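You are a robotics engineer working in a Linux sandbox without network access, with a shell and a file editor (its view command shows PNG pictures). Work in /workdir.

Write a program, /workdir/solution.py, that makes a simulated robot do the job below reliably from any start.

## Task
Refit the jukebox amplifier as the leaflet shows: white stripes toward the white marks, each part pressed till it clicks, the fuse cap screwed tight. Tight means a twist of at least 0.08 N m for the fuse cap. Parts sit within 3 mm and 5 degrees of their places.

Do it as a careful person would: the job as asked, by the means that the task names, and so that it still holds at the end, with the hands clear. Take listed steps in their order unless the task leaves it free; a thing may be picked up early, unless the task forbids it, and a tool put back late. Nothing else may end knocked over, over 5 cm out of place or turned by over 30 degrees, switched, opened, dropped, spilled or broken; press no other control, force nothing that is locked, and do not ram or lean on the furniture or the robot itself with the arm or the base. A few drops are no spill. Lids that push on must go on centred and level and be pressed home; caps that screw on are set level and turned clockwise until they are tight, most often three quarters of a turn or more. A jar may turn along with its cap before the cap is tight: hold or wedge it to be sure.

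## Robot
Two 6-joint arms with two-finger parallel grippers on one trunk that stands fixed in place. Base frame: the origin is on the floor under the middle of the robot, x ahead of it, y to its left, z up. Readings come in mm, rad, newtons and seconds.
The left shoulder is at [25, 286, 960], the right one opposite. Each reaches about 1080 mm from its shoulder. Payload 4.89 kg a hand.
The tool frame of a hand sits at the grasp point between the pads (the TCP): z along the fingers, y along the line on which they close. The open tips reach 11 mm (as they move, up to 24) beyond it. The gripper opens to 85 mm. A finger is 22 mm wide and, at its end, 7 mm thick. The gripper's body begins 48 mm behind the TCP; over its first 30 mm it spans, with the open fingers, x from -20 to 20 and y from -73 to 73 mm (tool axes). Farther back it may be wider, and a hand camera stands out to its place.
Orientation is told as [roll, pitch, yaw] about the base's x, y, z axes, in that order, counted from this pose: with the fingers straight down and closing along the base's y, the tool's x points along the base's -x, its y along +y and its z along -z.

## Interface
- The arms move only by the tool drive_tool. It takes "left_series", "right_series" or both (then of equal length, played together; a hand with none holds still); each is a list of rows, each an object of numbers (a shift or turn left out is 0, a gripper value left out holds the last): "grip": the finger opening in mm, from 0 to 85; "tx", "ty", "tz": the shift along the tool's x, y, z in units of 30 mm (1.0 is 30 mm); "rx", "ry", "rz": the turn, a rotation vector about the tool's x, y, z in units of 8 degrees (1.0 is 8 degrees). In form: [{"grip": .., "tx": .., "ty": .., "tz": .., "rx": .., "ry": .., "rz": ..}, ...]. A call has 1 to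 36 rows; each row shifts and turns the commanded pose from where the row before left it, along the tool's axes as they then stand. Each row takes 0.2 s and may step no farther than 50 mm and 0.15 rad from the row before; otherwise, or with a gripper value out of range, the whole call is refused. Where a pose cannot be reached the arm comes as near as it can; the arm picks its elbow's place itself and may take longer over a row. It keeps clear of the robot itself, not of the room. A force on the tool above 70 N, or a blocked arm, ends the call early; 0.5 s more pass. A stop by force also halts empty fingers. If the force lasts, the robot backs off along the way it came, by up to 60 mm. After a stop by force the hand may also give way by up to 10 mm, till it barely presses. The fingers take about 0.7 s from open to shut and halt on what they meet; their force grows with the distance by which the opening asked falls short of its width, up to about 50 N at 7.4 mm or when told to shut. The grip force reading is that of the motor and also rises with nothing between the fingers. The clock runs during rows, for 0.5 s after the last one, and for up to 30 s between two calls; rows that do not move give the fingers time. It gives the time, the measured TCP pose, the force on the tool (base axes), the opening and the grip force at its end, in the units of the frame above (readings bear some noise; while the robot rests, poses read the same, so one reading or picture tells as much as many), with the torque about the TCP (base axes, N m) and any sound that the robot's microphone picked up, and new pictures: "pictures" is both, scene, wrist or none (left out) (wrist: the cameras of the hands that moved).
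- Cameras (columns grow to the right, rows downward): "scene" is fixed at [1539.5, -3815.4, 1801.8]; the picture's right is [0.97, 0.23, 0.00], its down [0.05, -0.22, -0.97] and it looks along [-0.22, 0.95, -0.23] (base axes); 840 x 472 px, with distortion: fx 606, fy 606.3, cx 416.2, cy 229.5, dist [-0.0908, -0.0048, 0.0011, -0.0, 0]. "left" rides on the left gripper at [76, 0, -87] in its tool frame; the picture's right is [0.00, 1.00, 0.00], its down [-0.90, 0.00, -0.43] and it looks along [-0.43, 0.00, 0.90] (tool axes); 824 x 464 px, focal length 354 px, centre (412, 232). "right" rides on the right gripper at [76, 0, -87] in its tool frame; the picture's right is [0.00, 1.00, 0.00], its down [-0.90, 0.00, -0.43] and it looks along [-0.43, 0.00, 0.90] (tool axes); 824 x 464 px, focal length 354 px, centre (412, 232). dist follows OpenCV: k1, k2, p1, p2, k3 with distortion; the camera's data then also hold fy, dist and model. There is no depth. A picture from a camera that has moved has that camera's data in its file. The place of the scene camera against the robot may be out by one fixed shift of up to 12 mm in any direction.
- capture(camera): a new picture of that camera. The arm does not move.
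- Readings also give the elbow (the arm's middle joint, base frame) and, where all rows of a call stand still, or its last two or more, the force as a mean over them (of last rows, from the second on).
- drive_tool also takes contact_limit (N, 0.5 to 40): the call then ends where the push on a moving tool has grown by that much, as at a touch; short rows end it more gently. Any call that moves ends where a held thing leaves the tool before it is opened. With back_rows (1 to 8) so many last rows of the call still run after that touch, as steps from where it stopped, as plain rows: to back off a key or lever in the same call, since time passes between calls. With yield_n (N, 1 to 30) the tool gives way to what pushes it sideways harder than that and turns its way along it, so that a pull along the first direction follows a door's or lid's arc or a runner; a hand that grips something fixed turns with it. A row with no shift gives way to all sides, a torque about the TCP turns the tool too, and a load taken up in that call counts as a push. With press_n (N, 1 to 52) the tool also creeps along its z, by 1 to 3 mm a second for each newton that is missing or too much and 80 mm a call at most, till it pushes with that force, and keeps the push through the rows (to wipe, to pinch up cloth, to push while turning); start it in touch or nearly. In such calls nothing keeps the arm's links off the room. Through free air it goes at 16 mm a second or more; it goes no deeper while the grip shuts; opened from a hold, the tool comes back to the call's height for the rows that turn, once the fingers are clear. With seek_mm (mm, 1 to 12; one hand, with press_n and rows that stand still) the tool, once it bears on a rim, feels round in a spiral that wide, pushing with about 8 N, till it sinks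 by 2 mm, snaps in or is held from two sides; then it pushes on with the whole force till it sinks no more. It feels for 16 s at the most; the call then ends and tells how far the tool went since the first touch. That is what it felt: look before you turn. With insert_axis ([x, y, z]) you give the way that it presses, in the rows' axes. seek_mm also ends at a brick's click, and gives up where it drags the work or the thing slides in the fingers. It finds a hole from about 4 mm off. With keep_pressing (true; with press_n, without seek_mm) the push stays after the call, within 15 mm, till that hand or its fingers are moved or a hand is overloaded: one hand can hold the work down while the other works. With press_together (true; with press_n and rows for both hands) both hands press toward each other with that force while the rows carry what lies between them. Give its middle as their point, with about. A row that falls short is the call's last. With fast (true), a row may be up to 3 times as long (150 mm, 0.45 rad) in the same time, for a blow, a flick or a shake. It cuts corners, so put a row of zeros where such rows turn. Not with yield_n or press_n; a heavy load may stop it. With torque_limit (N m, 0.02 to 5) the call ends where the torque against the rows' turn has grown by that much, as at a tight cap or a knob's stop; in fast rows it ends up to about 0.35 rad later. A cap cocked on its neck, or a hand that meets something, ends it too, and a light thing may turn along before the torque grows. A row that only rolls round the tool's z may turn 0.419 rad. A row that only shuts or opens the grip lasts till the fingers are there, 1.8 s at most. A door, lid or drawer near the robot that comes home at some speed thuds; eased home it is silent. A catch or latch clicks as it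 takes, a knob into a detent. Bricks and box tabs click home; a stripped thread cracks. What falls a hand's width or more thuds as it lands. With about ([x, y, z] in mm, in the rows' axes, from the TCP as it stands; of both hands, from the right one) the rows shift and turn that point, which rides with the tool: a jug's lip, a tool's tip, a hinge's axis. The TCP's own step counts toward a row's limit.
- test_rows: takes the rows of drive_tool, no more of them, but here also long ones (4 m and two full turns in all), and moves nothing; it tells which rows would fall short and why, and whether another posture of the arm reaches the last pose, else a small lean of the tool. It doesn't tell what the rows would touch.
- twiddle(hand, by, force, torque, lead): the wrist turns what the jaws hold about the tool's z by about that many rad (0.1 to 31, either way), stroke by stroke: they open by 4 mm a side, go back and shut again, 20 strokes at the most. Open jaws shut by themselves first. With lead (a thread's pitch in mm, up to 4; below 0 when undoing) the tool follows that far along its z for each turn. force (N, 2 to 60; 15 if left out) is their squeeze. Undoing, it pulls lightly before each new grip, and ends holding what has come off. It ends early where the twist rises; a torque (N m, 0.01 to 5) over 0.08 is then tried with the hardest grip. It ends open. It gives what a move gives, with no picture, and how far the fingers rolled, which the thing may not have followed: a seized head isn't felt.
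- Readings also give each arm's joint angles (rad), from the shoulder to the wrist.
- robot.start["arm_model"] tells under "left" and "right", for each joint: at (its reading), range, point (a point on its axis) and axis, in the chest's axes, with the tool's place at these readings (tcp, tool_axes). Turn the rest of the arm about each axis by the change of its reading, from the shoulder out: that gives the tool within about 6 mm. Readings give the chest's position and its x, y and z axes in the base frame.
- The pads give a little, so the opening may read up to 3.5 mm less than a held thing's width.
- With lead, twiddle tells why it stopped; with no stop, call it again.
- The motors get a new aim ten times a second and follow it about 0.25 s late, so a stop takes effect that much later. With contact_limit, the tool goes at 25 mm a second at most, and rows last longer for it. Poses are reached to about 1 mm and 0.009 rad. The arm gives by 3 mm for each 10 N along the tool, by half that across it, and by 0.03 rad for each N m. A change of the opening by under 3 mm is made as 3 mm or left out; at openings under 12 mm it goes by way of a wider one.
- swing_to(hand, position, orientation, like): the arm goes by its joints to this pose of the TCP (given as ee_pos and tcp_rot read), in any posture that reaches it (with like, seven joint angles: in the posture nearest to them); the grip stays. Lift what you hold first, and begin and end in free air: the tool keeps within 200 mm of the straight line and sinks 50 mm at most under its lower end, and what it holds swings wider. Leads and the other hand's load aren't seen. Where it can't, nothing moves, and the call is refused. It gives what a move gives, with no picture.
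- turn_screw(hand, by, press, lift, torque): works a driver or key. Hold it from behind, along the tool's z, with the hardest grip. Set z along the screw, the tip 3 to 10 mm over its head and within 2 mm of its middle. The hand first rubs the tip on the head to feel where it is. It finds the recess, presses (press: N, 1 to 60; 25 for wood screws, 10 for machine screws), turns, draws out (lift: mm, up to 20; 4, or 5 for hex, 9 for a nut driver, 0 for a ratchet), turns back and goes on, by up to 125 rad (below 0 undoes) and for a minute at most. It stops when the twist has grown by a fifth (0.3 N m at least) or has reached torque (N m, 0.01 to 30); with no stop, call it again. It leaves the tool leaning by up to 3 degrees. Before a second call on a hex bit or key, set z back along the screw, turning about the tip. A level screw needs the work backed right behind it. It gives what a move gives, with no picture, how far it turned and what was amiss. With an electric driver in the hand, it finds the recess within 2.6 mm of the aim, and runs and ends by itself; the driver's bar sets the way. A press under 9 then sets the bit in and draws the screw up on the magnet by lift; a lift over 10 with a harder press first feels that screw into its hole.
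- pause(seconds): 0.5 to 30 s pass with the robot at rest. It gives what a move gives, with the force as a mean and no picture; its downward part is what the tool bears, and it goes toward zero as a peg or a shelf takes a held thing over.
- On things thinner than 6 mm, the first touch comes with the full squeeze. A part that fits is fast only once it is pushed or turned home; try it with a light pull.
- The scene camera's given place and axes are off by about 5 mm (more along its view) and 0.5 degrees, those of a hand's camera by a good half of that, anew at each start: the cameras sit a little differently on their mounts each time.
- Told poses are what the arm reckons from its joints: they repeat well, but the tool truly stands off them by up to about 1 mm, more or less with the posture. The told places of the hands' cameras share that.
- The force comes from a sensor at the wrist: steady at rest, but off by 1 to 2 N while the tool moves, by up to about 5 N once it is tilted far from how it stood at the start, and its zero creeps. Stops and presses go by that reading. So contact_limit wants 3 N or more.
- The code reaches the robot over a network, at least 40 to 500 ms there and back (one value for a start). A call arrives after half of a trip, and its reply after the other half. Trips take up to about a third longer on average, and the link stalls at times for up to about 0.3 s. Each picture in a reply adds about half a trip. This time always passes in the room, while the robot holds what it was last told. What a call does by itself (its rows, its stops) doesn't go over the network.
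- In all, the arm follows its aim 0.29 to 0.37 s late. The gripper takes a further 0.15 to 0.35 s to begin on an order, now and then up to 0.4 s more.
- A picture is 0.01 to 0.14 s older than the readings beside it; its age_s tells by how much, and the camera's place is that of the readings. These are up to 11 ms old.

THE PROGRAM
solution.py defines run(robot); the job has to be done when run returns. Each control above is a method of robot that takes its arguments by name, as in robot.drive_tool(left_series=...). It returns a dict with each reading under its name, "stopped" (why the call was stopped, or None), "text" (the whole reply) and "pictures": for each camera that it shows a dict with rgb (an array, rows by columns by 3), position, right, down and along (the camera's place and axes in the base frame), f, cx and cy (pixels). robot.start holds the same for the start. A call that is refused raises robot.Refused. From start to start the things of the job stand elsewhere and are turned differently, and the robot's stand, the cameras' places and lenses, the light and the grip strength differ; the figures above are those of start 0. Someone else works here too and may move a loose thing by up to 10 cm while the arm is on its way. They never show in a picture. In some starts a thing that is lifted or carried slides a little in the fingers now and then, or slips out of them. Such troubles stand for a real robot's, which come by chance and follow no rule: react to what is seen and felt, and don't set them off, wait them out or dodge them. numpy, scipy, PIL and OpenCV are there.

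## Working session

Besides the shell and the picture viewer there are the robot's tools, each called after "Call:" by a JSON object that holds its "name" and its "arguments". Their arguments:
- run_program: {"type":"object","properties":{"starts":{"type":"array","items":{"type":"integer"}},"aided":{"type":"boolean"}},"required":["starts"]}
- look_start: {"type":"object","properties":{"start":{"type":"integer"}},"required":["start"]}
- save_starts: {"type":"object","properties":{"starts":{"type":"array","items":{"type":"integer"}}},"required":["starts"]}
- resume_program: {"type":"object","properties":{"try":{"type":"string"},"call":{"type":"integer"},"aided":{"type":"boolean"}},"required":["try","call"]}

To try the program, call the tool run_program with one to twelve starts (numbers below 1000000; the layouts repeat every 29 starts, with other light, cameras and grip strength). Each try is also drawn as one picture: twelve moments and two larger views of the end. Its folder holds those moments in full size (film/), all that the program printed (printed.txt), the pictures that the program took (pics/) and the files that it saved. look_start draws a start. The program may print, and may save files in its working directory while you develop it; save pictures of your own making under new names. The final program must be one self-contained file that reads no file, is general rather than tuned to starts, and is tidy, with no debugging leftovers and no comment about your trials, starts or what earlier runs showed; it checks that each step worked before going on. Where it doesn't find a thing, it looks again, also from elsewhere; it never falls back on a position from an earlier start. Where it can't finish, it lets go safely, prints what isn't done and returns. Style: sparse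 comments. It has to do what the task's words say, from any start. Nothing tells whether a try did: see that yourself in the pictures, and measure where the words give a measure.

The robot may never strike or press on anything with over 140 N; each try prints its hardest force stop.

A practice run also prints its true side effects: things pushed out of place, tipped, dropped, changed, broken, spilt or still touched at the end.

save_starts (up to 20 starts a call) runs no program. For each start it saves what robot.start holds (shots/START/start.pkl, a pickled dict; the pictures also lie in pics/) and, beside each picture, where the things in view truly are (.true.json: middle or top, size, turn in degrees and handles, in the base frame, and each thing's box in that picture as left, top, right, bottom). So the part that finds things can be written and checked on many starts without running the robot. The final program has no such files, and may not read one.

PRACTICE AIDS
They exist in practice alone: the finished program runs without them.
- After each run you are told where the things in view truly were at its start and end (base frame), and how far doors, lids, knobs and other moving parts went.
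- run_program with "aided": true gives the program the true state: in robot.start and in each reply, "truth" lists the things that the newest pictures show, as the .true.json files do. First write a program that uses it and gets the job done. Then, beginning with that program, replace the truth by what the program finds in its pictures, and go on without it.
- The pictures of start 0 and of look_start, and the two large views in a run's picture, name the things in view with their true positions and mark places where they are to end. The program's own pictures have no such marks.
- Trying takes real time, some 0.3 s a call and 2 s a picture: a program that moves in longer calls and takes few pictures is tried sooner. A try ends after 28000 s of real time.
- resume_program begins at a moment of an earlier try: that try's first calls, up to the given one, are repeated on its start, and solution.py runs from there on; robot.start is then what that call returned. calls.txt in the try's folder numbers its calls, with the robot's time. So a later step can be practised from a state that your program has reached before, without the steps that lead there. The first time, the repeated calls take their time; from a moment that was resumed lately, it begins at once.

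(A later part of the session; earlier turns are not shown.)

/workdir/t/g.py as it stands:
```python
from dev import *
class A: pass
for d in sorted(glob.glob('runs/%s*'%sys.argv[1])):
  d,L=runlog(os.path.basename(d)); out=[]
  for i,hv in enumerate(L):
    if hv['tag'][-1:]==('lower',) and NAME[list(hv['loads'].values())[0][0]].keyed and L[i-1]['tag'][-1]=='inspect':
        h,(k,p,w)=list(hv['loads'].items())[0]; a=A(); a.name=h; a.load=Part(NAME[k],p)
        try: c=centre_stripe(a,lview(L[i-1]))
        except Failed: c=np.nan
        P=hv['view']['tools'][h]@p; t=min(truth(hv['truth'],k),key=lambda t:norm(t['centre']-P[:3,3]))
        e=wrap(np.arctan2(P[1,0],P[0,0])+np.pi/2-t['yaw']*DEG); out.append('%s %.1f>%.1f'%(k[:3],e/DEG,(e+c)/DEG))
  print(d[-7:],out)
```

```bash
cd /workdir && for s in 24 3; do f=runs/034_start$s/trace.txt; tail -n +$(grep -n "=====" $f | tail -1 | cut -d: -f1) $f | cut -c1-150 | head -42; echo; done; ./py t/g.py 034
```

```text
fit #462-511 4s ===== small valve
 locate #512-520 1s 0.42 err [ 0.7 -1.5  0.3] tilt 93/90 yaw 115/24.0
 plan_pick #521-520 0s 
 drag #521-525 0s 
 take_stock #526-545 18s table 729.7, 8 parts [('valve shield', 645), ('valve shield', 5), ('valve shield', 6)]
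 locate #546-549 1s 0.42 err [ 0.8 -1.2  0.2] tilt 94/90 yaw 115/24.0
 plan_pick #550-549 0s 
 drag #550-554 0s 
 take_stock #555-574 18s table 729.7, 8 parts [('valve shield', 5), ('valve shield', 7), ('valve shield', 8)]
 locate #575-578 1s 0.45 err [ 1.  -1.8 -0.6] tilt 92/90 yaw 115/24.0
 plan_pick #579-578 0s 
 drag #579-583 0s 
 take_stock #584-601 19s table 729.7, 8 parts [('valve shield', 5), ('valve shield', 6), ('valve shield', 644)]
 locate #602-605 1s 0.43 err [ 0.1 -1.6  0.5] tilt 93/90 yaw 114/24.0
 plan_pick #606-605 0s 
 drag #606-610 0s 
 take_stock #611-635 19s table 729.7, 8 parts [('valve shield', 5), ('valve shield', 8), ('valve shield', 7)]
 locate #636-639 1s 0.43 err [ 0.7 -2.3 -0.7] tilt 91/90 yaw 115/24.0
 plan_pick #640-639 0s 
   #642 r {'contact_limit': 3} z 772.9 F [2.1, 0.3, 0.8] w 0.0    the force on the tool changed by as much as 
 drag #640-645 0s 
 take_stock #646-665 20s table 729.7, 8 parts [('valve shield', 5), ('valve shield', 651), ('valve shield', 7)]
small valve: it cannot be picked up
 take_stock #667-684 19s table 729.7, 8 parts [('valve shield', 6), ('valve shield', 8)]
 locate #685-693 1s 0.45 err [ 0.6 -1.7 -0.2] tilt 91/90 yaw 120/24.0
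 plan_pick #694-693 0s c 4.5 right p90 s6 w21 play 8
    still 0.45 err [ 0.6 -1.7 -0.2] tilt 91/90 yaw 120/24.0
   #697 r {'contact_limit': 6} z 773.5 F [2.7, 0.2, 0.9] w 28.4    the force on the tool changed by as much as 
small valve: something is in the way
 take_stock #700-718 20s table 729.7, 8 parts []
 locate #719-724 1s 0.43 err [ 0.2 -1.   0.4] tilt 93/90 yaw 115/24.0
 plan_pick #725-724 0s c 3.7 right p90 s5 w21 play 8
    still 0.38 err [ 0.2 -1.   0.4] tilt 93/90 yaw 115/24.0
   #728 r {'contact_limit': 6} z 773.6 F [1.0, 0.9, 1.8] w 28.8    the force on the tool changed by as much as 
small valve: something is in the way
 take_stock #734-752 18s table 729.7, 8 parts [('valve shield', 8)]
 locate #753-761 1s 0.43 err [ 0.8 -2.  -0.9] tilt 92/90 yaw 115/24.0
 plan_pick #762-761 0s c 5.0 right p90 s8 w21 play 5
    still 0.46 err [ 0.8 -2.  -0.9] tilt 92/90 yaw 115/24.0
   #765 r {'contact_limit': 6} z 773.2 F [1.7, 0.5, 0.9] w 25.9    the force on the tool changed by as much as 
small valve: something is in the way
 take_stock #768-783 19s table 729.7, 8 parts [('valve shield', 5), ('valve shield', 647)]

fit #492-554 6s ===== valve shield
 locate #555-560 1s 0.65 err [ 0.4 -0.8 -1.2] tilt 90/90 yaw -72/20.0
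 plan_pick #561-560 1s c 3.6 right p90 s14 w32 play 8
    still 0.64 err [ 0.4 -0.8 -1.2] tilt 90/90 yaw -72/20.0
   #564 r {'contact_limit': 6} z 773.9 F [-0.5, -0.1, 0.8] w 40.0    the force on the tool changed by as much as 
capacitor: something is in the way
 take_stock #567-587 13s table 730.1, 4 parts []
 locate #588-593 1s 0.65 err [ 0.6 -0.6 -1. ] tilt 89/90 yaw -68/20.0
 plan_pick #594-593 1s c 3.8 right p90 s11 w32 play 8
    still 0.61 err [ 0.6 -0.6 -1. ] tilt 89/90 yaw -68/20.0
   #597 r {'contact_limit': 6} z 773.9 F [-0.1, 0.3, 0.7] w 39.6    the force on the tool changed by as much as 
capacitor: something is in the way
 take_stock #603-621 13s table 730.1, 4 parts []
 locate #622-627 1s 0.67 err [ 0.4 -0.9 -1.1] tilt 89/90 yaw -71/20.0
 plan_pick #628-627 1s c 3.6 right p90 s14 w32 play 8
    still 0.64 err [ 0.4 -0.9 -1.1] tilt 89/90 yaw -71/20.0
   #631 r {'contact_limit': 6} z 774.0 F [-0.5, 0.1, -0.5] w 40.0    the force on the tool changed by as much as 
capacitor: something is in the way
 take_stock #634-655 14s table 730.1, 4 parts []
 locate #656-661 1s 0.63 err [ 0.2 -0.6 -0.9] tilt 90/90 yaw -71/20.0
 plan_pick #662-661 0s c 3.6 right p90 s15 w32 play 8
    still 0.64 err [ 0.2 -0.6 -0.9] tilt 90/90 yaw -71/20.0
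   #665 r {'contact_limit': 6} z 773.1 F [-0.3, 0.6, -0.6] w 40.0    the force on the tool changed by as much as 
capacitor: something is in the way
 take_stock #671-692 14s table 730.1, 4 parts []
 locate #693-698 1s 0.64 err [ 0.3 -0.8 -0.7] tilt 89/90 yaw -71/20.0
 plan_pick #699-698 0s c 3.2 right p90 s9 w32 play 16
    still 0.64 err [ 0.3 -0.8 -0.7] tilt 89/90 yaw -71/20.0
   #702 r {'contact_limit': 6} z 773.2 F [-0.4, 0.5, 0.1] w 48.5    the force on the tool changed by as much as 
capacitor: something is in the way
 take_stock #706-729 14s table 730.1, 4 parts []
 locate #730-735 1s 0.65 err [ 0.4 -0.9 -0.9] tilt 90/90 yaw -70/20.0
 plan_pick #736-735 0s c 2.7 right p90 s12 w32 play 16
    still 0.64 err [ 0.4 -0.9 -0.9] tilt 90/90 yaw -70/20.0
   #739 r {'contact_limit': 6} z 774.2 F [-1.3, -0.3, 0.5] w 48.5    the force on the tool changed by as much as 
capacitor: something is in the way
 take_stock #745-763 15s table 730.1, 4 parts []
 locate #764-772 1s 0.65 err [ 0.3 -0.7 -1. ] tilt 90/90 yaw -70/20.0
 plan_pick #773-772 1s c 2.7 right p90 s12 w32 play 16
    still 0.65 err [ 0.3 -0.7 -1. ] tilt 90/90 yaw -70/20.0
   #776 r {'contact_limit': 6} z 774.3 F [-0.5, -0.1, 1.2] w 48.5    the force on the tool changed by as much as 
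capacitor: something is in the way

start11 ['cap -0.3>-0.3', 'out -0.2>-0.2', 'out -0.5>-0.5', 'out -0.8>-0.8', 'tal -0.5>-0.5']
start14 []
start15 ['cap 0.6>0.6', 'out -0.6>-0.6', 'out -0.4>-0.4', 'tal -1.5>-1.5']
start20 ['cap 0.4>0.4', 'out 0.5>0.5', 'out 0.5>0.5', 'tal 0.2>0.2']
start24 []
start28 ['cap -0.6>-0.6', 'out -0.5>-0.5', 'out 6.3>6.3', 'tal 0.2>0.2']
_start3 []
_start7 ['cap -1.0>-1.0', 'out -0.1>-0.1', 'out 3.9>3.9', 'tal 0.2>0.2']
```

```bash
cd /workdir && wc -l src/* && ls runs | tail -20 && cat build.sh tr.sh
```

```text
   168 src/a_geometry.py
   188 src/b_model.py
   178 src/c_view.py
    74 src/d1_chassis.py
   136 src/d2_outline.py
   255 src/d3_scene.py
    96 src/d4_held.py
   221 src/e_motion.py
   307 src/f_plans.py
   388 src/g_job.py
    17 src/x_a_state.py
   110 src/x_dev.py
  2138 total
029_start0
030_start0
031_start0
032_start0
033_start1
033_start11
033_start15
033_start19
033_start25
033_start5
033_start6
033_start8
034_start11
034_start14
034_start15
034_start20
034_start24
034_start28
034_start3
034_start7
cd /workdir; if [ "$1" = dev ]; then cat src/[a-x]*_*.py > solution.py; else cat src/[a-w]*_*.py > solution.py; fi; python -m py_compile solution.py && wc -l solution.py
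#!/bin/bash
# tr.sh run : the troubles of each start
for d in /workdir/runs/$1*; do echo "== $(basename $d) $(tail -1 $d/trace.txt)"; grep -nE '^[a-zA-Z]' $d/trace.txt | grep -vE '^[0-9]+:(fit #|cpu|find_chassis|All parts|chest|right_|left_|(left|right) joints|Not fitted)' | cut -c1-${2:-110} | awk -F: '{k=$2 $3} k!=p{print} {p=k}'; done
```

```bash
cd /workdir && cat src/a_geometry.py src/b_model.py src/c_view.py
```

```text
"""Refits the jukebox amplifier with both arms, seeing through the hand cameras."""
import itertools
from dataclasses import dataclass
from functools import cache, cached_property

import cv2
import numpy as np
from scipy import ndimage
from scipy.optimize import least_squares
from scipy.sparse.csgraph import dijkstra
from scipy.spatial.transform import Rotation

# ---------------------------------------------------------------- geometry (mm, rad)

UP = np.array([0.0, 0.0, 1.0])
DEG = np.pi / 180
inv, norm = np.linalg.inv, np.linalg.norm


def unit(v):
    v = np.asarray(v, float)
    return v / np.maximum(norm(v, axis=-1, keepdims=True), 1e-12)


def frame(position=(0, 0, 0), axes=np.eye(3)):
    position, axes = np.asarray(position, float), np.asarray(axes)
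    pose = np.zeros(np.broadcast_shapes(position.shape[:-1], axes.shape[:-2]) + (4, 4))
    pose[..., :3, :3], pose[..., :3, 3], pose[..., 3, 3] = axes, position, 1
    return pose


def vector(x, y, z):
    return np.stack(np.broadcast_arrays(x, y, z), -1).astype(float)


def shift(x=0, y=0, z=0):
    return frame(vector(x, y, z))


def turn(x=0, y=0, z=0):
    v = vector(x, y, z)
    return frame(axes=Rotation.from_rotvec(v.reshape(-1, 3)).as_matrix().reshape(v.shape + (3,)))


def nudge(six):
    return shift(*six[:3]) @ turn(*six[3:])


def apply(pose, points):
    moved = np.asarray(points) @ np.swapaxes(pose[..., :3, :3], -1, -2)
    return moved + (pose[..., None, :3, 3] if pose.ndim > 2 else pose[:3, 3])


def angle_of(pose):
    return np.arccos(np.clip((np.trace(pose[..., :3, :3], axis1=-2, axis2=-1) - 1) / 2, -1, 1))


def wrap(angle):
    return (angle + np.pi) % (2 * np.pi) - np.pi


def combos(*axes):
    """Every combination of the given values, one array an axis."""
    return [a.ravel() for a in np.meshgrid(*axes, indexing='ij')]


def circle(n):
    return np.arange(n) * 2 * np.pi / n - np.pi


def between(a, b, step):
    rv = Rotation.from_matrix((inv(a) @ b)[:3, :3]).as_rotvec()
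    n = int(np.ceil(max(norm(b[:3, 3] - a[:3, 3]) / step, norm(rv) / 0.12, 1)))
    t = np.arange(1, n + 1)[:, None] / n
    return frame(a[:3, 3] + (b[:3, 3] - a[:3, 3]) * t, (a @ turn(*(rv * t).T))[:, :3, :3])


class Failed(Exception):
    """A step did not work."""


# ---------------------------------------------------------------- the arms

DOWN = turn(y=np.pi)
EYE = frame((76, 0, -87), unit([[0, 1, 0], [-0.9026, 0, -0.4305], [-0.4305, 0, 0.9026]]).T)
UPPER_ARM, FOREARM, SIDE, WRIST, HAND = 425, 392, 134, 100, 242
LINK_RADII = np.repeat([56, 80], [13, 8])   # of the spheres along the wrist and forearm, and the upper arm
JOINTS_LOW = np.array([-2.9, -1.2, 0.16, -1.05, 0.35, -3.0])
JOINTS_HIGH = np.array([2.9, 1.85, 2.7, 4.6, 2.79, 3.0])


def tip(opening):
    """How far the fingertips reach beyond the TCP."""
    return np.sqrt(57.15 ** 2 - (opening / 2 - 5.3) ** 2) - 32.4


@cache
def hand_balls(opening):
    """Spheres (x, y, z, radius) that cover a hand, in its tool frame."""
    t, h = tip(opening), opening / 2

    def row(a, b, radius, n):
        return [(*p, radius) for p in np.linspace(a, b, n)]

    finger = [(x, h + y, t, 0) for x in (-11, 11) for y in (0, 7.5)]
    for x in (-7.3, 0, 7.3):
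        finger += row((x, h + 3.75, t - 3.75), (x, h + 3.75, t - 31), 3.75, 5)
    for x in (-6.5, 6.5):
        finger += row((x, h + 7.6, t - 39), (x, h + 16, t - 45), 8, 2)
        finger += row((x, h + 25.6, t - 51), (x, 55 + h / 5, t - 88 - h / 4), 8, 5)
    for x in (-11.5, 11.5):
        finger += row((x, h + 7.6, t - 45), (x, 13, -77), 8.5, 5)
    finger += [(0, 44, -80, 13)]
    body = row((0, -18, -88), (0, 18, -88), 24, 3) + row((0, 0, -112), (0, 0, -190), 40, 4)
    body += row((84, -8, -100), (84, 8, -100), 22, 2) + row((45, 0, -128), (68, 0, -116), 12, 2)
    body += [(-52, 0, z, 20) for z in (-92, -112)]
    return np.array(finger + [(x, -y, z, r) for x, y, z, r in finger] + [(*p, r + 3) for *p, r in body])


class Chain:
    """Kinematics of one arm with its elbow up."""

    def __init__(self, side, base):
        self.side, self.base = side, np.asarray(base, float)

    def forward(self, q):
        """The tool poses, and spheres along the wrist and the links."""
        s, a = self.side, [q[..., i, None] for i in range(6)]
        out = np.cos(a[0]) * [1, 0, 0] - s * np.sin(a[0]) * [0, 1, 0]
        across = -s * np.cross(UP, out)

        def ray(angle):
            return np.sin(angle) * out + np.cos(angle) * UP

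        elbow = self.base + UPPER_ARM * ray(a[1])
        wrist = elbow + FOREARM * ray(a[1] + a[2])
        pitch = a[1] + a[2] - a[3] + np.pi / 2
        w = ray(pitch)
        z = np.sin(a[4]) * ray(pitch + np.pi / 2) + np.cos(a[4]) * across
        x = -np.cos(a[5]) * w + s * np.sin(a[5]) * np.cross(z, w)
        bend = wrist + SIDE * across
        knuckle = bend + WRIST * w
        links = [elbow + (wrist - elbow) * t for t in np.linspace(0, 1, 7)]
        links += [wrist + 65 * across, bend, bend - 25 * w, bend + 50 * w, knuckle, knuckle - 25 * z]
        links += [self.base + (elbow - self.base) * t + 138 * across for t in np.linspace(0, 1, 6)]
        links += [self.base + 0 * across, self.base - 90 * UP + 0 * across]
        links = np.stack(links, -2)
        tool = frame(knuckle + HAND * z, np.stack([x, np.cross(z, x), z], -1))
        return tool, np.concatenate([links, 0 * links[..., :1] + LINK_RADII[:, None]], -1)

    def joints(self, tool):
        """The joint angles for tool poses, NaN where these are out of reach."""
        s, x, z = self.side, tool[..., :3, 0], tool[..., :3, 2]
        p = tool[..., :3, 3] - HAND * z - self.base
        with np.errstate(invalid='ignore', divide='ignore'):
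            swing = np.arctan2(p[..., 1], p[..., 0]) + s * np.arcsin(SIDE / norm(p[..., :2], axis=-1))
            out = vector(np.cos(swing), np.sin(swing), 0)
            lean = np.arccos(-s * (z * np.cross(UP, out)).sum(-1))
            pitch = wrap(np.arctan2(-z[..., 2], (z * out).sum(-1)) - np.pi / 2) + np.pi / 2
            w = np.sin(pitch)[..., None] * out + np.cos(pitch)[..., None] * UP
            roll = np.arctan2(s * (x * np.cross(z, w)).sum(-1), -(x * w).sum(-1))
            far, high = (p * out).sum(-1) - WRIST * np.sin(pitch), p[..., 2] - WRIST * np.cos(pitch)
            elbow = np.arccos((far ** 2 + high ** 2 - UPPER_ARM ** 2 - FOREARM ** 2) / (2 * UPPER_ARM * FOREARM))
            lift = np.arctan2(far, high) - np.arctan2(FOREARM * np.sin(elbow), UPPER_ARM + FOREARM * np.cos(elbow))
            q = np.stack([-s * swing, lift, elbow, lift + elbow - pitch + np.pi / 2, lean, roll], -1)
            return np.where(((q > JOINTS_LOW) & (q < JOINTS_HIGH)).all(-1, keepdims=True), q, np.nan)


# ---------------------------------------------------------------- the parts and the chassis

@dataclass(frozen=True)
class Kind:
    """A solid of revolution. Its frame has z from foot to top, and x toward the stripe if it has one."""
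    name: str
    profile: tuple      # (z, radius) from the foot up
    zones: tuple        # (z up to which it goes, material)
    split: float        # z that parts the hand at its foot from the hand at its top
    rings: tuple = ()   # (z, radius) of further circles that show
    dark: tuple = ()    # (z, radius) of a circle that is darker than its like at the other end
    flat: bool = False  # stands on its foot
    keyed: bool = False

    @property
    def length(self):
        return self.profile[-1][0]

    @property
    def girth(self):
        return max(r for _, r in self.profile)

    @property
    def pins(self):
        end, material = self.zones[0]
        return end if material == 'pins' else 0

    def zone(self, z):
        return np.searchsorted([end for end, _ in self.zones[:-1]], z)

    def radius(self, z):
        return np.interp(z, *np.transpose(self.profile))

    def width(self, low, high):
        return 2 * self.radius(np.linspace(low, high, 30)).max()

    @cached_property
    def drums(self):
        """The (z from, z to, radius) of cylinders that hold it."""
        cuts = [0] + [end for end, _ in self.zones]
        return [(low, high, self.width(low + 0.01, high - 0.01) / 2) for low, high in zip(cuts, cuts[1:])]

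    def balls(self):
        z = np.linspace(0, self.length, int(self.length / 4) + 1)
        r = np.minimum(self.radius(z), np.minimum(z, self.length - z) + 0.3 * self.radius(z))
        return np.column_stack([0 * z, 0 * z, z, r])


OCTAL = ((0, 9.5), (10, 9.5), (10, 16), (28, 16))
BULB = Kind('pilot bulb', ((0, 3), (7, 3), (7, 5), (22, 5), (26, 3)), ((7, 'brass'), (26, 'cream')), 14)
FUSE = Kind('fuse', ((0, 3), (32, 3)), ((32, 'steel'),), 21, rings=((6, 3), (26, 3)))
KNOB = Kind('volume knob', ((0, 15), (20, 15)), ((20, 'cream'),), 3, dark=(0, 2), flat=True)
COVER = Kind('lamp cover', ((0, 11), (30, 11), (35, 9), (37, 4)), ((37, 'red'),), 15)
FUSE_CAP = Kind('fuse cap', ((0, 12.5), (25, 12.5)), ((25, 'black'),), 10, rings=((0, 8),), dark=(0, 5), flat=True)
SMALL = Kind('small valve', ((0, 6.4), (7, 6.4), (7, 10.3), (44.5, 10.3), (50.3, 6), (52, 1)),
             ((7, 'pins'), (52, 'glass')), 26, rings=((15.5, 7.9), (39, 7.9), (44.5, 10.2)))
SHIELD = Kind('valve shield', ((0, 13.75), (58.5, 13.75), (60, 12.25)), ((60, 'metal'),), 30,
              rings=((0, 12.1), (58.5, 13.75), (60, 4.9)), dark=(0, 8.5))
CAPACITOR = Kind('capacitor', OCTAL + ((28, 17), (76.5, 17), (78, 15.5)),
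                 ((10, 'pins'), (28, 'black'), (78, 'blue')), 48, rings=((78, 14),), keyed=True)
OUTPUT = Kind('output valve', OCTAL + ((28, 15), (77, 15), (85, 11.5), (88, 3)),
              ((10, 'pins'), (28, 'black'), (88, 'glass')), 54, keyed=True)
TALL = Kind('tall valve', OCTAL + ((28, 15), (65, 21), (72, 21), (88, 14), (98, 13.7), (104, 8), (106, 2)),
            ((10, 'pins'), (28, 'brown'), (106, 'glass')), 56, keyed=True)


@dataclass(frozen=True)
class Seat:
    """A place in the chassis frame: x along it, y to its back, z up from the table."""
    kind: Kind
    x: float
    y: float
    z: float        # of the part's foot when it is home
    mouth: float    # the highest that the foot can touch anything

    def pose(self):
        return shift(self.x, self.y, self.z) @ turn(z=-90 * DEG)


SMALL_SOCKETS = ((-120, -64), (-65, -64), (-10, -64))
OCTAL_SOCKETS = ((0, 68), (-35, 0), (35, 0), (-105, 0))
JOB = ([Seat(BULB, 52, -66, 56, 64), Seat(FUSE, 112, -6, 54, 74),
        Seat(KNOB, 115, -64, 58, 72), Seat(COVER, 52, -66, 55, 82), Seat(FUSE_CAP, 112, -6, 66, 86)]
       + [Seat(SMALL, x, y, 55.1, 62.1) for x, y in SMALL_SOCKETS]
       + [Seat(SHIELD, x, y, 55, 107) for x, y in SMALL_SOCKETS]
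       + [Seat(kind, x, y, 56.2, 66.2) for kind, (x, y) in zip((CAPACITOR, OUTPUT, OUTPUT, TALL), OCTAL_SOCKETS)])
KINDS = list(dict.fromkeys(seat.kind for seat in JOB))
USUAL_TABLE, DECK, BLOCK_TOP = 730, 50, 18

# The valve block's holes: x, y, radius, and the height of the foot of a part that stands in it.
BLOCK_HOLES = {OUTPUT: ((-69, 61, 10.5, 8), (-65, -5, 10.5, 8)), TALL: ((0, 61, 10.5, 8),),
               CAPACITOR: ((69, 60, 10.5, 8),), SMALL: ((4, -4, 7, 11), (60, -4, 7, 11), (60, -60, 7, 11)),
               BULB: ((2, -62, 3.7, 11),), FUSE: ((-55, -62, 3.7, 4),)}

# Log brightness against the table, red and blue against green; then how far each may stray.
MATERIALS = {'glass': ((-0.8, 0, 0), (0.5, 0.12, 0.12)), 'pins': ((-0.5, 0, 0), (0.7, 0.12, 0.12)),
             'metal': ((0.1, 0, 0), (0.55, 0.08, 0.08)), 'black': ((-1.6, 0, 0), (1.0, 0.15, 0.15)),
             'blue': ((-0.45, -0.55, 0.55), (0.7, 0.3, 0.3)), 'brown': ((-1, 0.5, -0.25), (0.6, 0.25, 0.2)),
             'red': ((-0.9, 1.5, 0.05), (0.7, 0.7, 0.25)), 'cream': ((0.3, 0.02, -0.15), (0.5, 0.1, 0.18)),
             'brass': ((-0.3, 0.12, -0.4), (0.6, 0.2, 0.35)), 'steel': ((-0.3, 0.05, -0.1), (0.9, 0.2, 0.3))}


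@dataclass(eq=False)
class Part:
    kind: Kind
    pose: np.ndarray
    sunk: float = 0     # how deep it stands in a hole
    stripe_seen: bool = False

    @property
    def centre(self):
        return apply(self.pose, [0, 0, self.kind.length / 2])

    @property
    def upright(self):
        return self.pose[2, 2] > 0.8

    @property
    def lies(self):
        return bool(abs(self.pose[2, 2]) < 0.8)

    def turned_over(self):
        return self.pose @ shift(z=self.kind.length) @ turn(y=np.pi)

    def balls(self):
        return placed(self.pose, self.kind.balls())

    def solids(self):
        return [Solid(self.pose @ shift(z=(low + high) / 2), (radius, radius, (high - low) / 2), True)
                for low, high, radius in self.kind.drums]


@dataclass
class Solid:
    """A box, or a cylinder along z."""
    pose: np.ndarray
    half: tuple
    round: bool = False

    def points(self):
        return apply(self.pose, vector(*combos(*[np.linspace(-h, h, 5) for h in self.half])))


def solids_of(parts):
    return [solid for part in parts for solid in part.solids()]


def deck_solids(pose):
    posts = ([(x, y, 18.5, 66.2) for x, y in OCTAL_SOCKETS] + [(x, y, 12, 62.1) for x, y in SMALL_SOCKETS]
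             + [(52, -66, 8, 64), (115, -64, 3, 72), (112, -6, 10, 64), (112, -6, 7.3, 74)])
    return ([Solid(pose @ shift(x, 60, 57), (35, 25, 57)) for x in (-105, 105)]
            + [Solid(pose @ shift(x, y, top / 2), (r, r, top / 2), True) for x, y, r, top in posts])


def leaflet_solids(pose):
    return [Solid(pose @ shift(0, side * 48, 132) @ turn(x=side * 20 * DEG), (218, 5, 145)) for side in (-1, 1)]


def placed(pose, balls):
    centres = apply(pose, balls[:, :3])
    return np.concatenate([centres, np.broadcast_to(balls[:, 3:], centres.shape[:-1] + (1,))], -1)


def gap_to_solids(balls, solids, far=40.0):
    """The least gap, up to far, of each set of spheres (..., n, 4) to the solids."""
    flat = balls.reshape(-1, 4)
    gaps = np.full(len(flat), float(far))
    low, high = (flat[:, :3] - flat[:, 3:]).min(0), (flat[:, :3] + flat[:, 3:]).max(0)
    for solid in solids:
        middle, extent = solid.pose[:3, 3], np.abs(solid.pose[:3, :3]) @ solid.half + far
        if (middle - extent > high).any() or (middle + extent < low).any():
            continue
        p = np.abs((flat[:, :3] - middle) @ solid.pose[:3, :3])
        near = np.flatnonzero((p - solid.half).max(1) - flat[:, 3] < far)
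        p = p[near]
        d = np.column_stack([norm(p[:, :2], axis=1), p[:, 2]]) - solid.half[1:] if solid.round else p - solid.half
        distance = norm(np.maximum(d, 0), axis=1) + np.minimum(d.max(1), 0)
        gaps[near] = np.minimum(gaps[near], distance - flat[near, 3])
    return gaps.reshape(balls.shape[:-1]).min(-1)


def gap_to_balls(balls, others):
    """The least gap of each set of spheres (..., n, 4) to other spheres."""
    a, b = balls[..., :3], others[..., :3]
    square = (a * a).sum(-1)[..., None] + (b * b).sum(-1)[..., None, :] - 2 * a @ np.swapaxes(b, -1, -2)
    return (np.sqrt(np.maximum(square, 0)) - balls[..., 3:] - others[..., None, :, 3]).min((-1, -2))


# ---------------------------------------------------------------- pictures

def blur(image, sigma):
    return cv2.GaussianBlur(image, (0, 0), sigma)


def disc(radius):
    return cv2.getStructuringElement(cv2.MORPH_ELLIPSE, (2 * int(radius) + 1,) * 2)


def sample(image, pixels):
    """Reads a picture between its pixels; outside it is 0."""
    flat = pixels.reshape(-1, 2).astype(np.float32)
    padded = np.resize(flat, (len(flat) // 1000 + 1, 1000, 2))
    values = cv2.remap(image, padded, None, cv2.INTER_LINEAR).reshape((-1,) + image.shape[2:])
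    return values[:len(flat)].reshape(pixels.shape[:-1] + image.shape[2:])


def tones(rgb):
    """Log brightness, and the log ratios of red and of blue to green."""
    red, green, blue = cv2.split(np.log(rgb.astype(np.float32) + 12))
    return cv2.merge([(red + green + blue) / 3, red - green, blue - green])


def slope(image):
    return cv2.Sobel(image, -1, 1, 0) / 8, cv2.Sobel(image, -1, 0, 1) / 8


def colour_cast(rgb):
    """The tint of a camera, from the smooth and nearly grey parts of a picture of the table."""
    tone = blur(tones(rgb), 1.5)
    tints = tone[(np.hypot(*slope(tone[..., 0])) < 0.01) & (tone[..., 0] > 4.3), 1:]
    cast = np.zeros(2)
    for reach in (0.2, 0.1, 0.06):
        cast = np.median(tints[norm(tints - cast, axis=1) < reach], axis=0)
    return np.float32([0, *cast])


class View:
    """A hand camera's picture, with the pixels that the robot itself covers."""

    def __init__(self, picture, arm, arms):
        self.rgb, self.hand, self.tool = picture['rgb'], arm.name, arm.measured
        self.tools = {a.name: a.measured for a in arms}
        self.focal, self.centre = picture['f'], np.array([picture['cx'], picture['cy']]) - 0.5
        self.mount, self.cast = arm.mount, arm.cast
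        self.robot_balls = np.vstack([a.balls(a.q, loaded=False) for a in arms])

    @property
    def camera(self):
        return self.tool @ EYE @ nudge(self.mount)

    def project(self, points, camera=None):
        p = apply(inv(self.camera if camera is None else camera), points)
        return p[..., :2] / np.maximum(p[..., 2:], 1e-3) * self.focal + self.centre

    def cover(self, balls):
        """The pixels that the spheres hide."""
        mask = np.zeros(self.rgb.shape[:2], np.uint8)
        rim = vector(np.cos(circle(12)), np.sin(circle(12)), 0)
        for *centre, radius in placed(inv(self.camera), balls):
            ray = unit(centre)
            side = unit(np.cross(ray, [0.01, 1, 0]))
            p = centre + radius * 1.04 * rim @ np.array([side, np.cross(ray, side), ray])
            if p[:, 2].min() > 10:
                cv2.fillConvexPoly(mask, np.int32(p[:, :2] / p[:, 2:] * self.focal + self.centre + 0.5), 1)
        return mask

    def unhidden(self, solids, level):
        """1 where neither the robot nor a solid hides what lies at that height."""
        mask = self.clear.copy()
        for solid in solids:
            points = solid.points()
            points[:, 2] = np.maximum(points[:, 2], level)
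            points = points[apply(inv(self.camera), points)[:, 2] > 20]
            if len(points):
                cv2.fillConvexPoly(mask, cv2.convexHull(np.int32(self.project(points))), 0)
        return mask

    @cached_property
    def clear(self):
        """1 where the robot is not in the way."""
        hidden = cv2.morphologyEx(self.cover(self.robot_balls + [0, 0, 0, 1.5]), cv2.MORPH_CLOSE, disc(12))
        return 1 - hidden.astype(np.float32)

    @cached_property
    def tone(self):
        return blur(tones(self.rgb) - self.cast * (self.rgb.min(2, keepdims=True) < 250), 0.7)

    @cached_property
    def plain(self):
        """Numbers the smooth grey patches, which may be bare table."""
        light, red, blue = cv2.split(blur(self.tone, 1))
        grey = (np.abs(red) < 0.055) & (np.abs(blue) < 0.13) & (light > 3.9)
        mask = np.uint8(grey & (np.hypot(*slope(light)) < 0.02) & (self.clear > 0))
        return cv2.connectedComponents(cv2.morphologyEx(mask, cv2.MORPH_OPEN, disc(1)), None, 4, cv2.CV_16U)[1]

    def set_bare(self, pixels):
        """Notes the pixels of bare table, and how bright the table is round each place in the picture."""
        self.bare = np.uint8(pixels)
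        small = cv2.merge([self.bare * self.tone[..., 0], np.float32(pixels)])[::8, ::8]
        small = blur(small, 4) + 0.01 * small.mean((0, 1)) + np.float32([5e-6, 1e-6])
        self.table_light = small[..., 0] / small[..., 1]

    def against_table(self):
        tone = blur(self.tone, 1)
        tone[..., 0] -= cv2.resize(self.table_light, self.bare.shape[::-1])
        return tone

    def read(self, image, points):
        return sample(image, self.project(points))

    def flatten(self, image, grid, z=0, between_pixels=cv2.INTER_LINEAR):
        """An image as it falls on the cells of a grid at height z; 0 where they do not show."""
        plane = (inv(self.camera) @ grid.pose @ shift(*grid.corner, z))[:3, [0, 1, 3]] * [grid.step, grid.step, 1]
        lens = np.array([[self.focal, 0, self.centre[0]], [0, self.focal, self.centre[1]], [0, 0, 1]])
        flat = cv2.warpPerspective(image, lens @ plane, grid.shape[::-1], flags=between_pixels | cv2.WARP_INVERSE_MAP)
        rows, columns = np.ogrid[:grid.shape[0], :grid.shape[1]]
        flat[plane[2, 0] * columns < -plane[2, 1] * rows - plane[2, 2]] = 0
        return flat


class Grid:
    """Square cells round the origin of a frame, with columns along its x and rows along its y."""

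    def __init__(self, pose, half_x, half_y, step):
        self.pose, self.step = pose, step
        xs, ys = (np.arange(-(h // step), h // step + 1, dtype=np.float32) * step for h in (half_x, half_y))
        self.x, self.y, self.corner, self.shape = xs[None], ys[:, None], np.array([xs[0], ys[0]]), (len(ys), len(xs))

    def point(self, row, column):
        return apply(self.pose, vector(self.x[0, column], self.y[row, 0], 0))

    def cells(self, points):
        return (apply(inv(self.pose), points)[..., :2] - self.corner) / self.step

    def distance(self, point):
        """How far each cell lies from the foot of a point."""
        x, y, _ = np.float32(apply(inv(self.pose), point))
        return np.hypot(self.x - x, self.y - y)

    def local(self, yaw):
        """The cells' x and y in axes that are turned by yaw."""
        return self.x * np.cos(yaw) + self.y * np.sin(yaw), self.y * np.cos(yaw) - self.x * np.sin(yaw)

    def search(self, evidence, pattern, reach, yaws):
        """For each cell, the best match of the layers of pattern(x, y) with those of the evidence, and its yaw."""
        window = Grid(self.pose, reach, reach, self.step)
        layers = [np.asarray(layer, np.float32) for layer in evidence]
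        best, best_yaw = np.full(self.shape, -np.inf, np.float32), np.zeros(self.shape, np.float32)
        for yaw in yaws:
            kernels = np.float32(pattern(*window.local(yaw))).reshape(-1, *window.shape)
            match = sum(cv2.filter2D(layer, -1, kernel, borderType=cv2.BORDER_CONSTANT)
                        for layer, kernel in zip(layers, kernels))
            best_yaw[match > best], best = yaw, np.maximum(best, match)
        return best, best_yaw

    def peak(self, match, yaw):
        cell = np.unravel_index(match.argmax(), match.shape)
        return frame(self.point(*cell), self.pose[:3, :3]) @ turn(z=yaw[cell]), match[cell]

    def vote(self, views, z, test):
        """From -1 to 1: how far the views agree that the cells at height z lie in the pixels test(view)."""
        total, seen = 0, 1e-4
        for view in views:
            yes, clear = cv2.split(view.flatten(cv2.merge([view.clear * test(view), view.clear]), self, z))
            total, seen = total + 2 * yes - clear, seen + clear
        return total / seen


def aimed(target, direction, distance, roll):
    """Tool poses whose camera looks along direction and has the target clear of the fingers."""
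    along = unit(direction)
    right = unit(np.cross(along, vector(np.cos(roll), np.sin(roll), 0)))
    camera = frame(target - along * np.reshape(distance, (-1, 1)), np.stack([right, np.cross(along, right), along], -1))
    return camera @ turn(x=-10 * DEG) @ inv(EYE)
```

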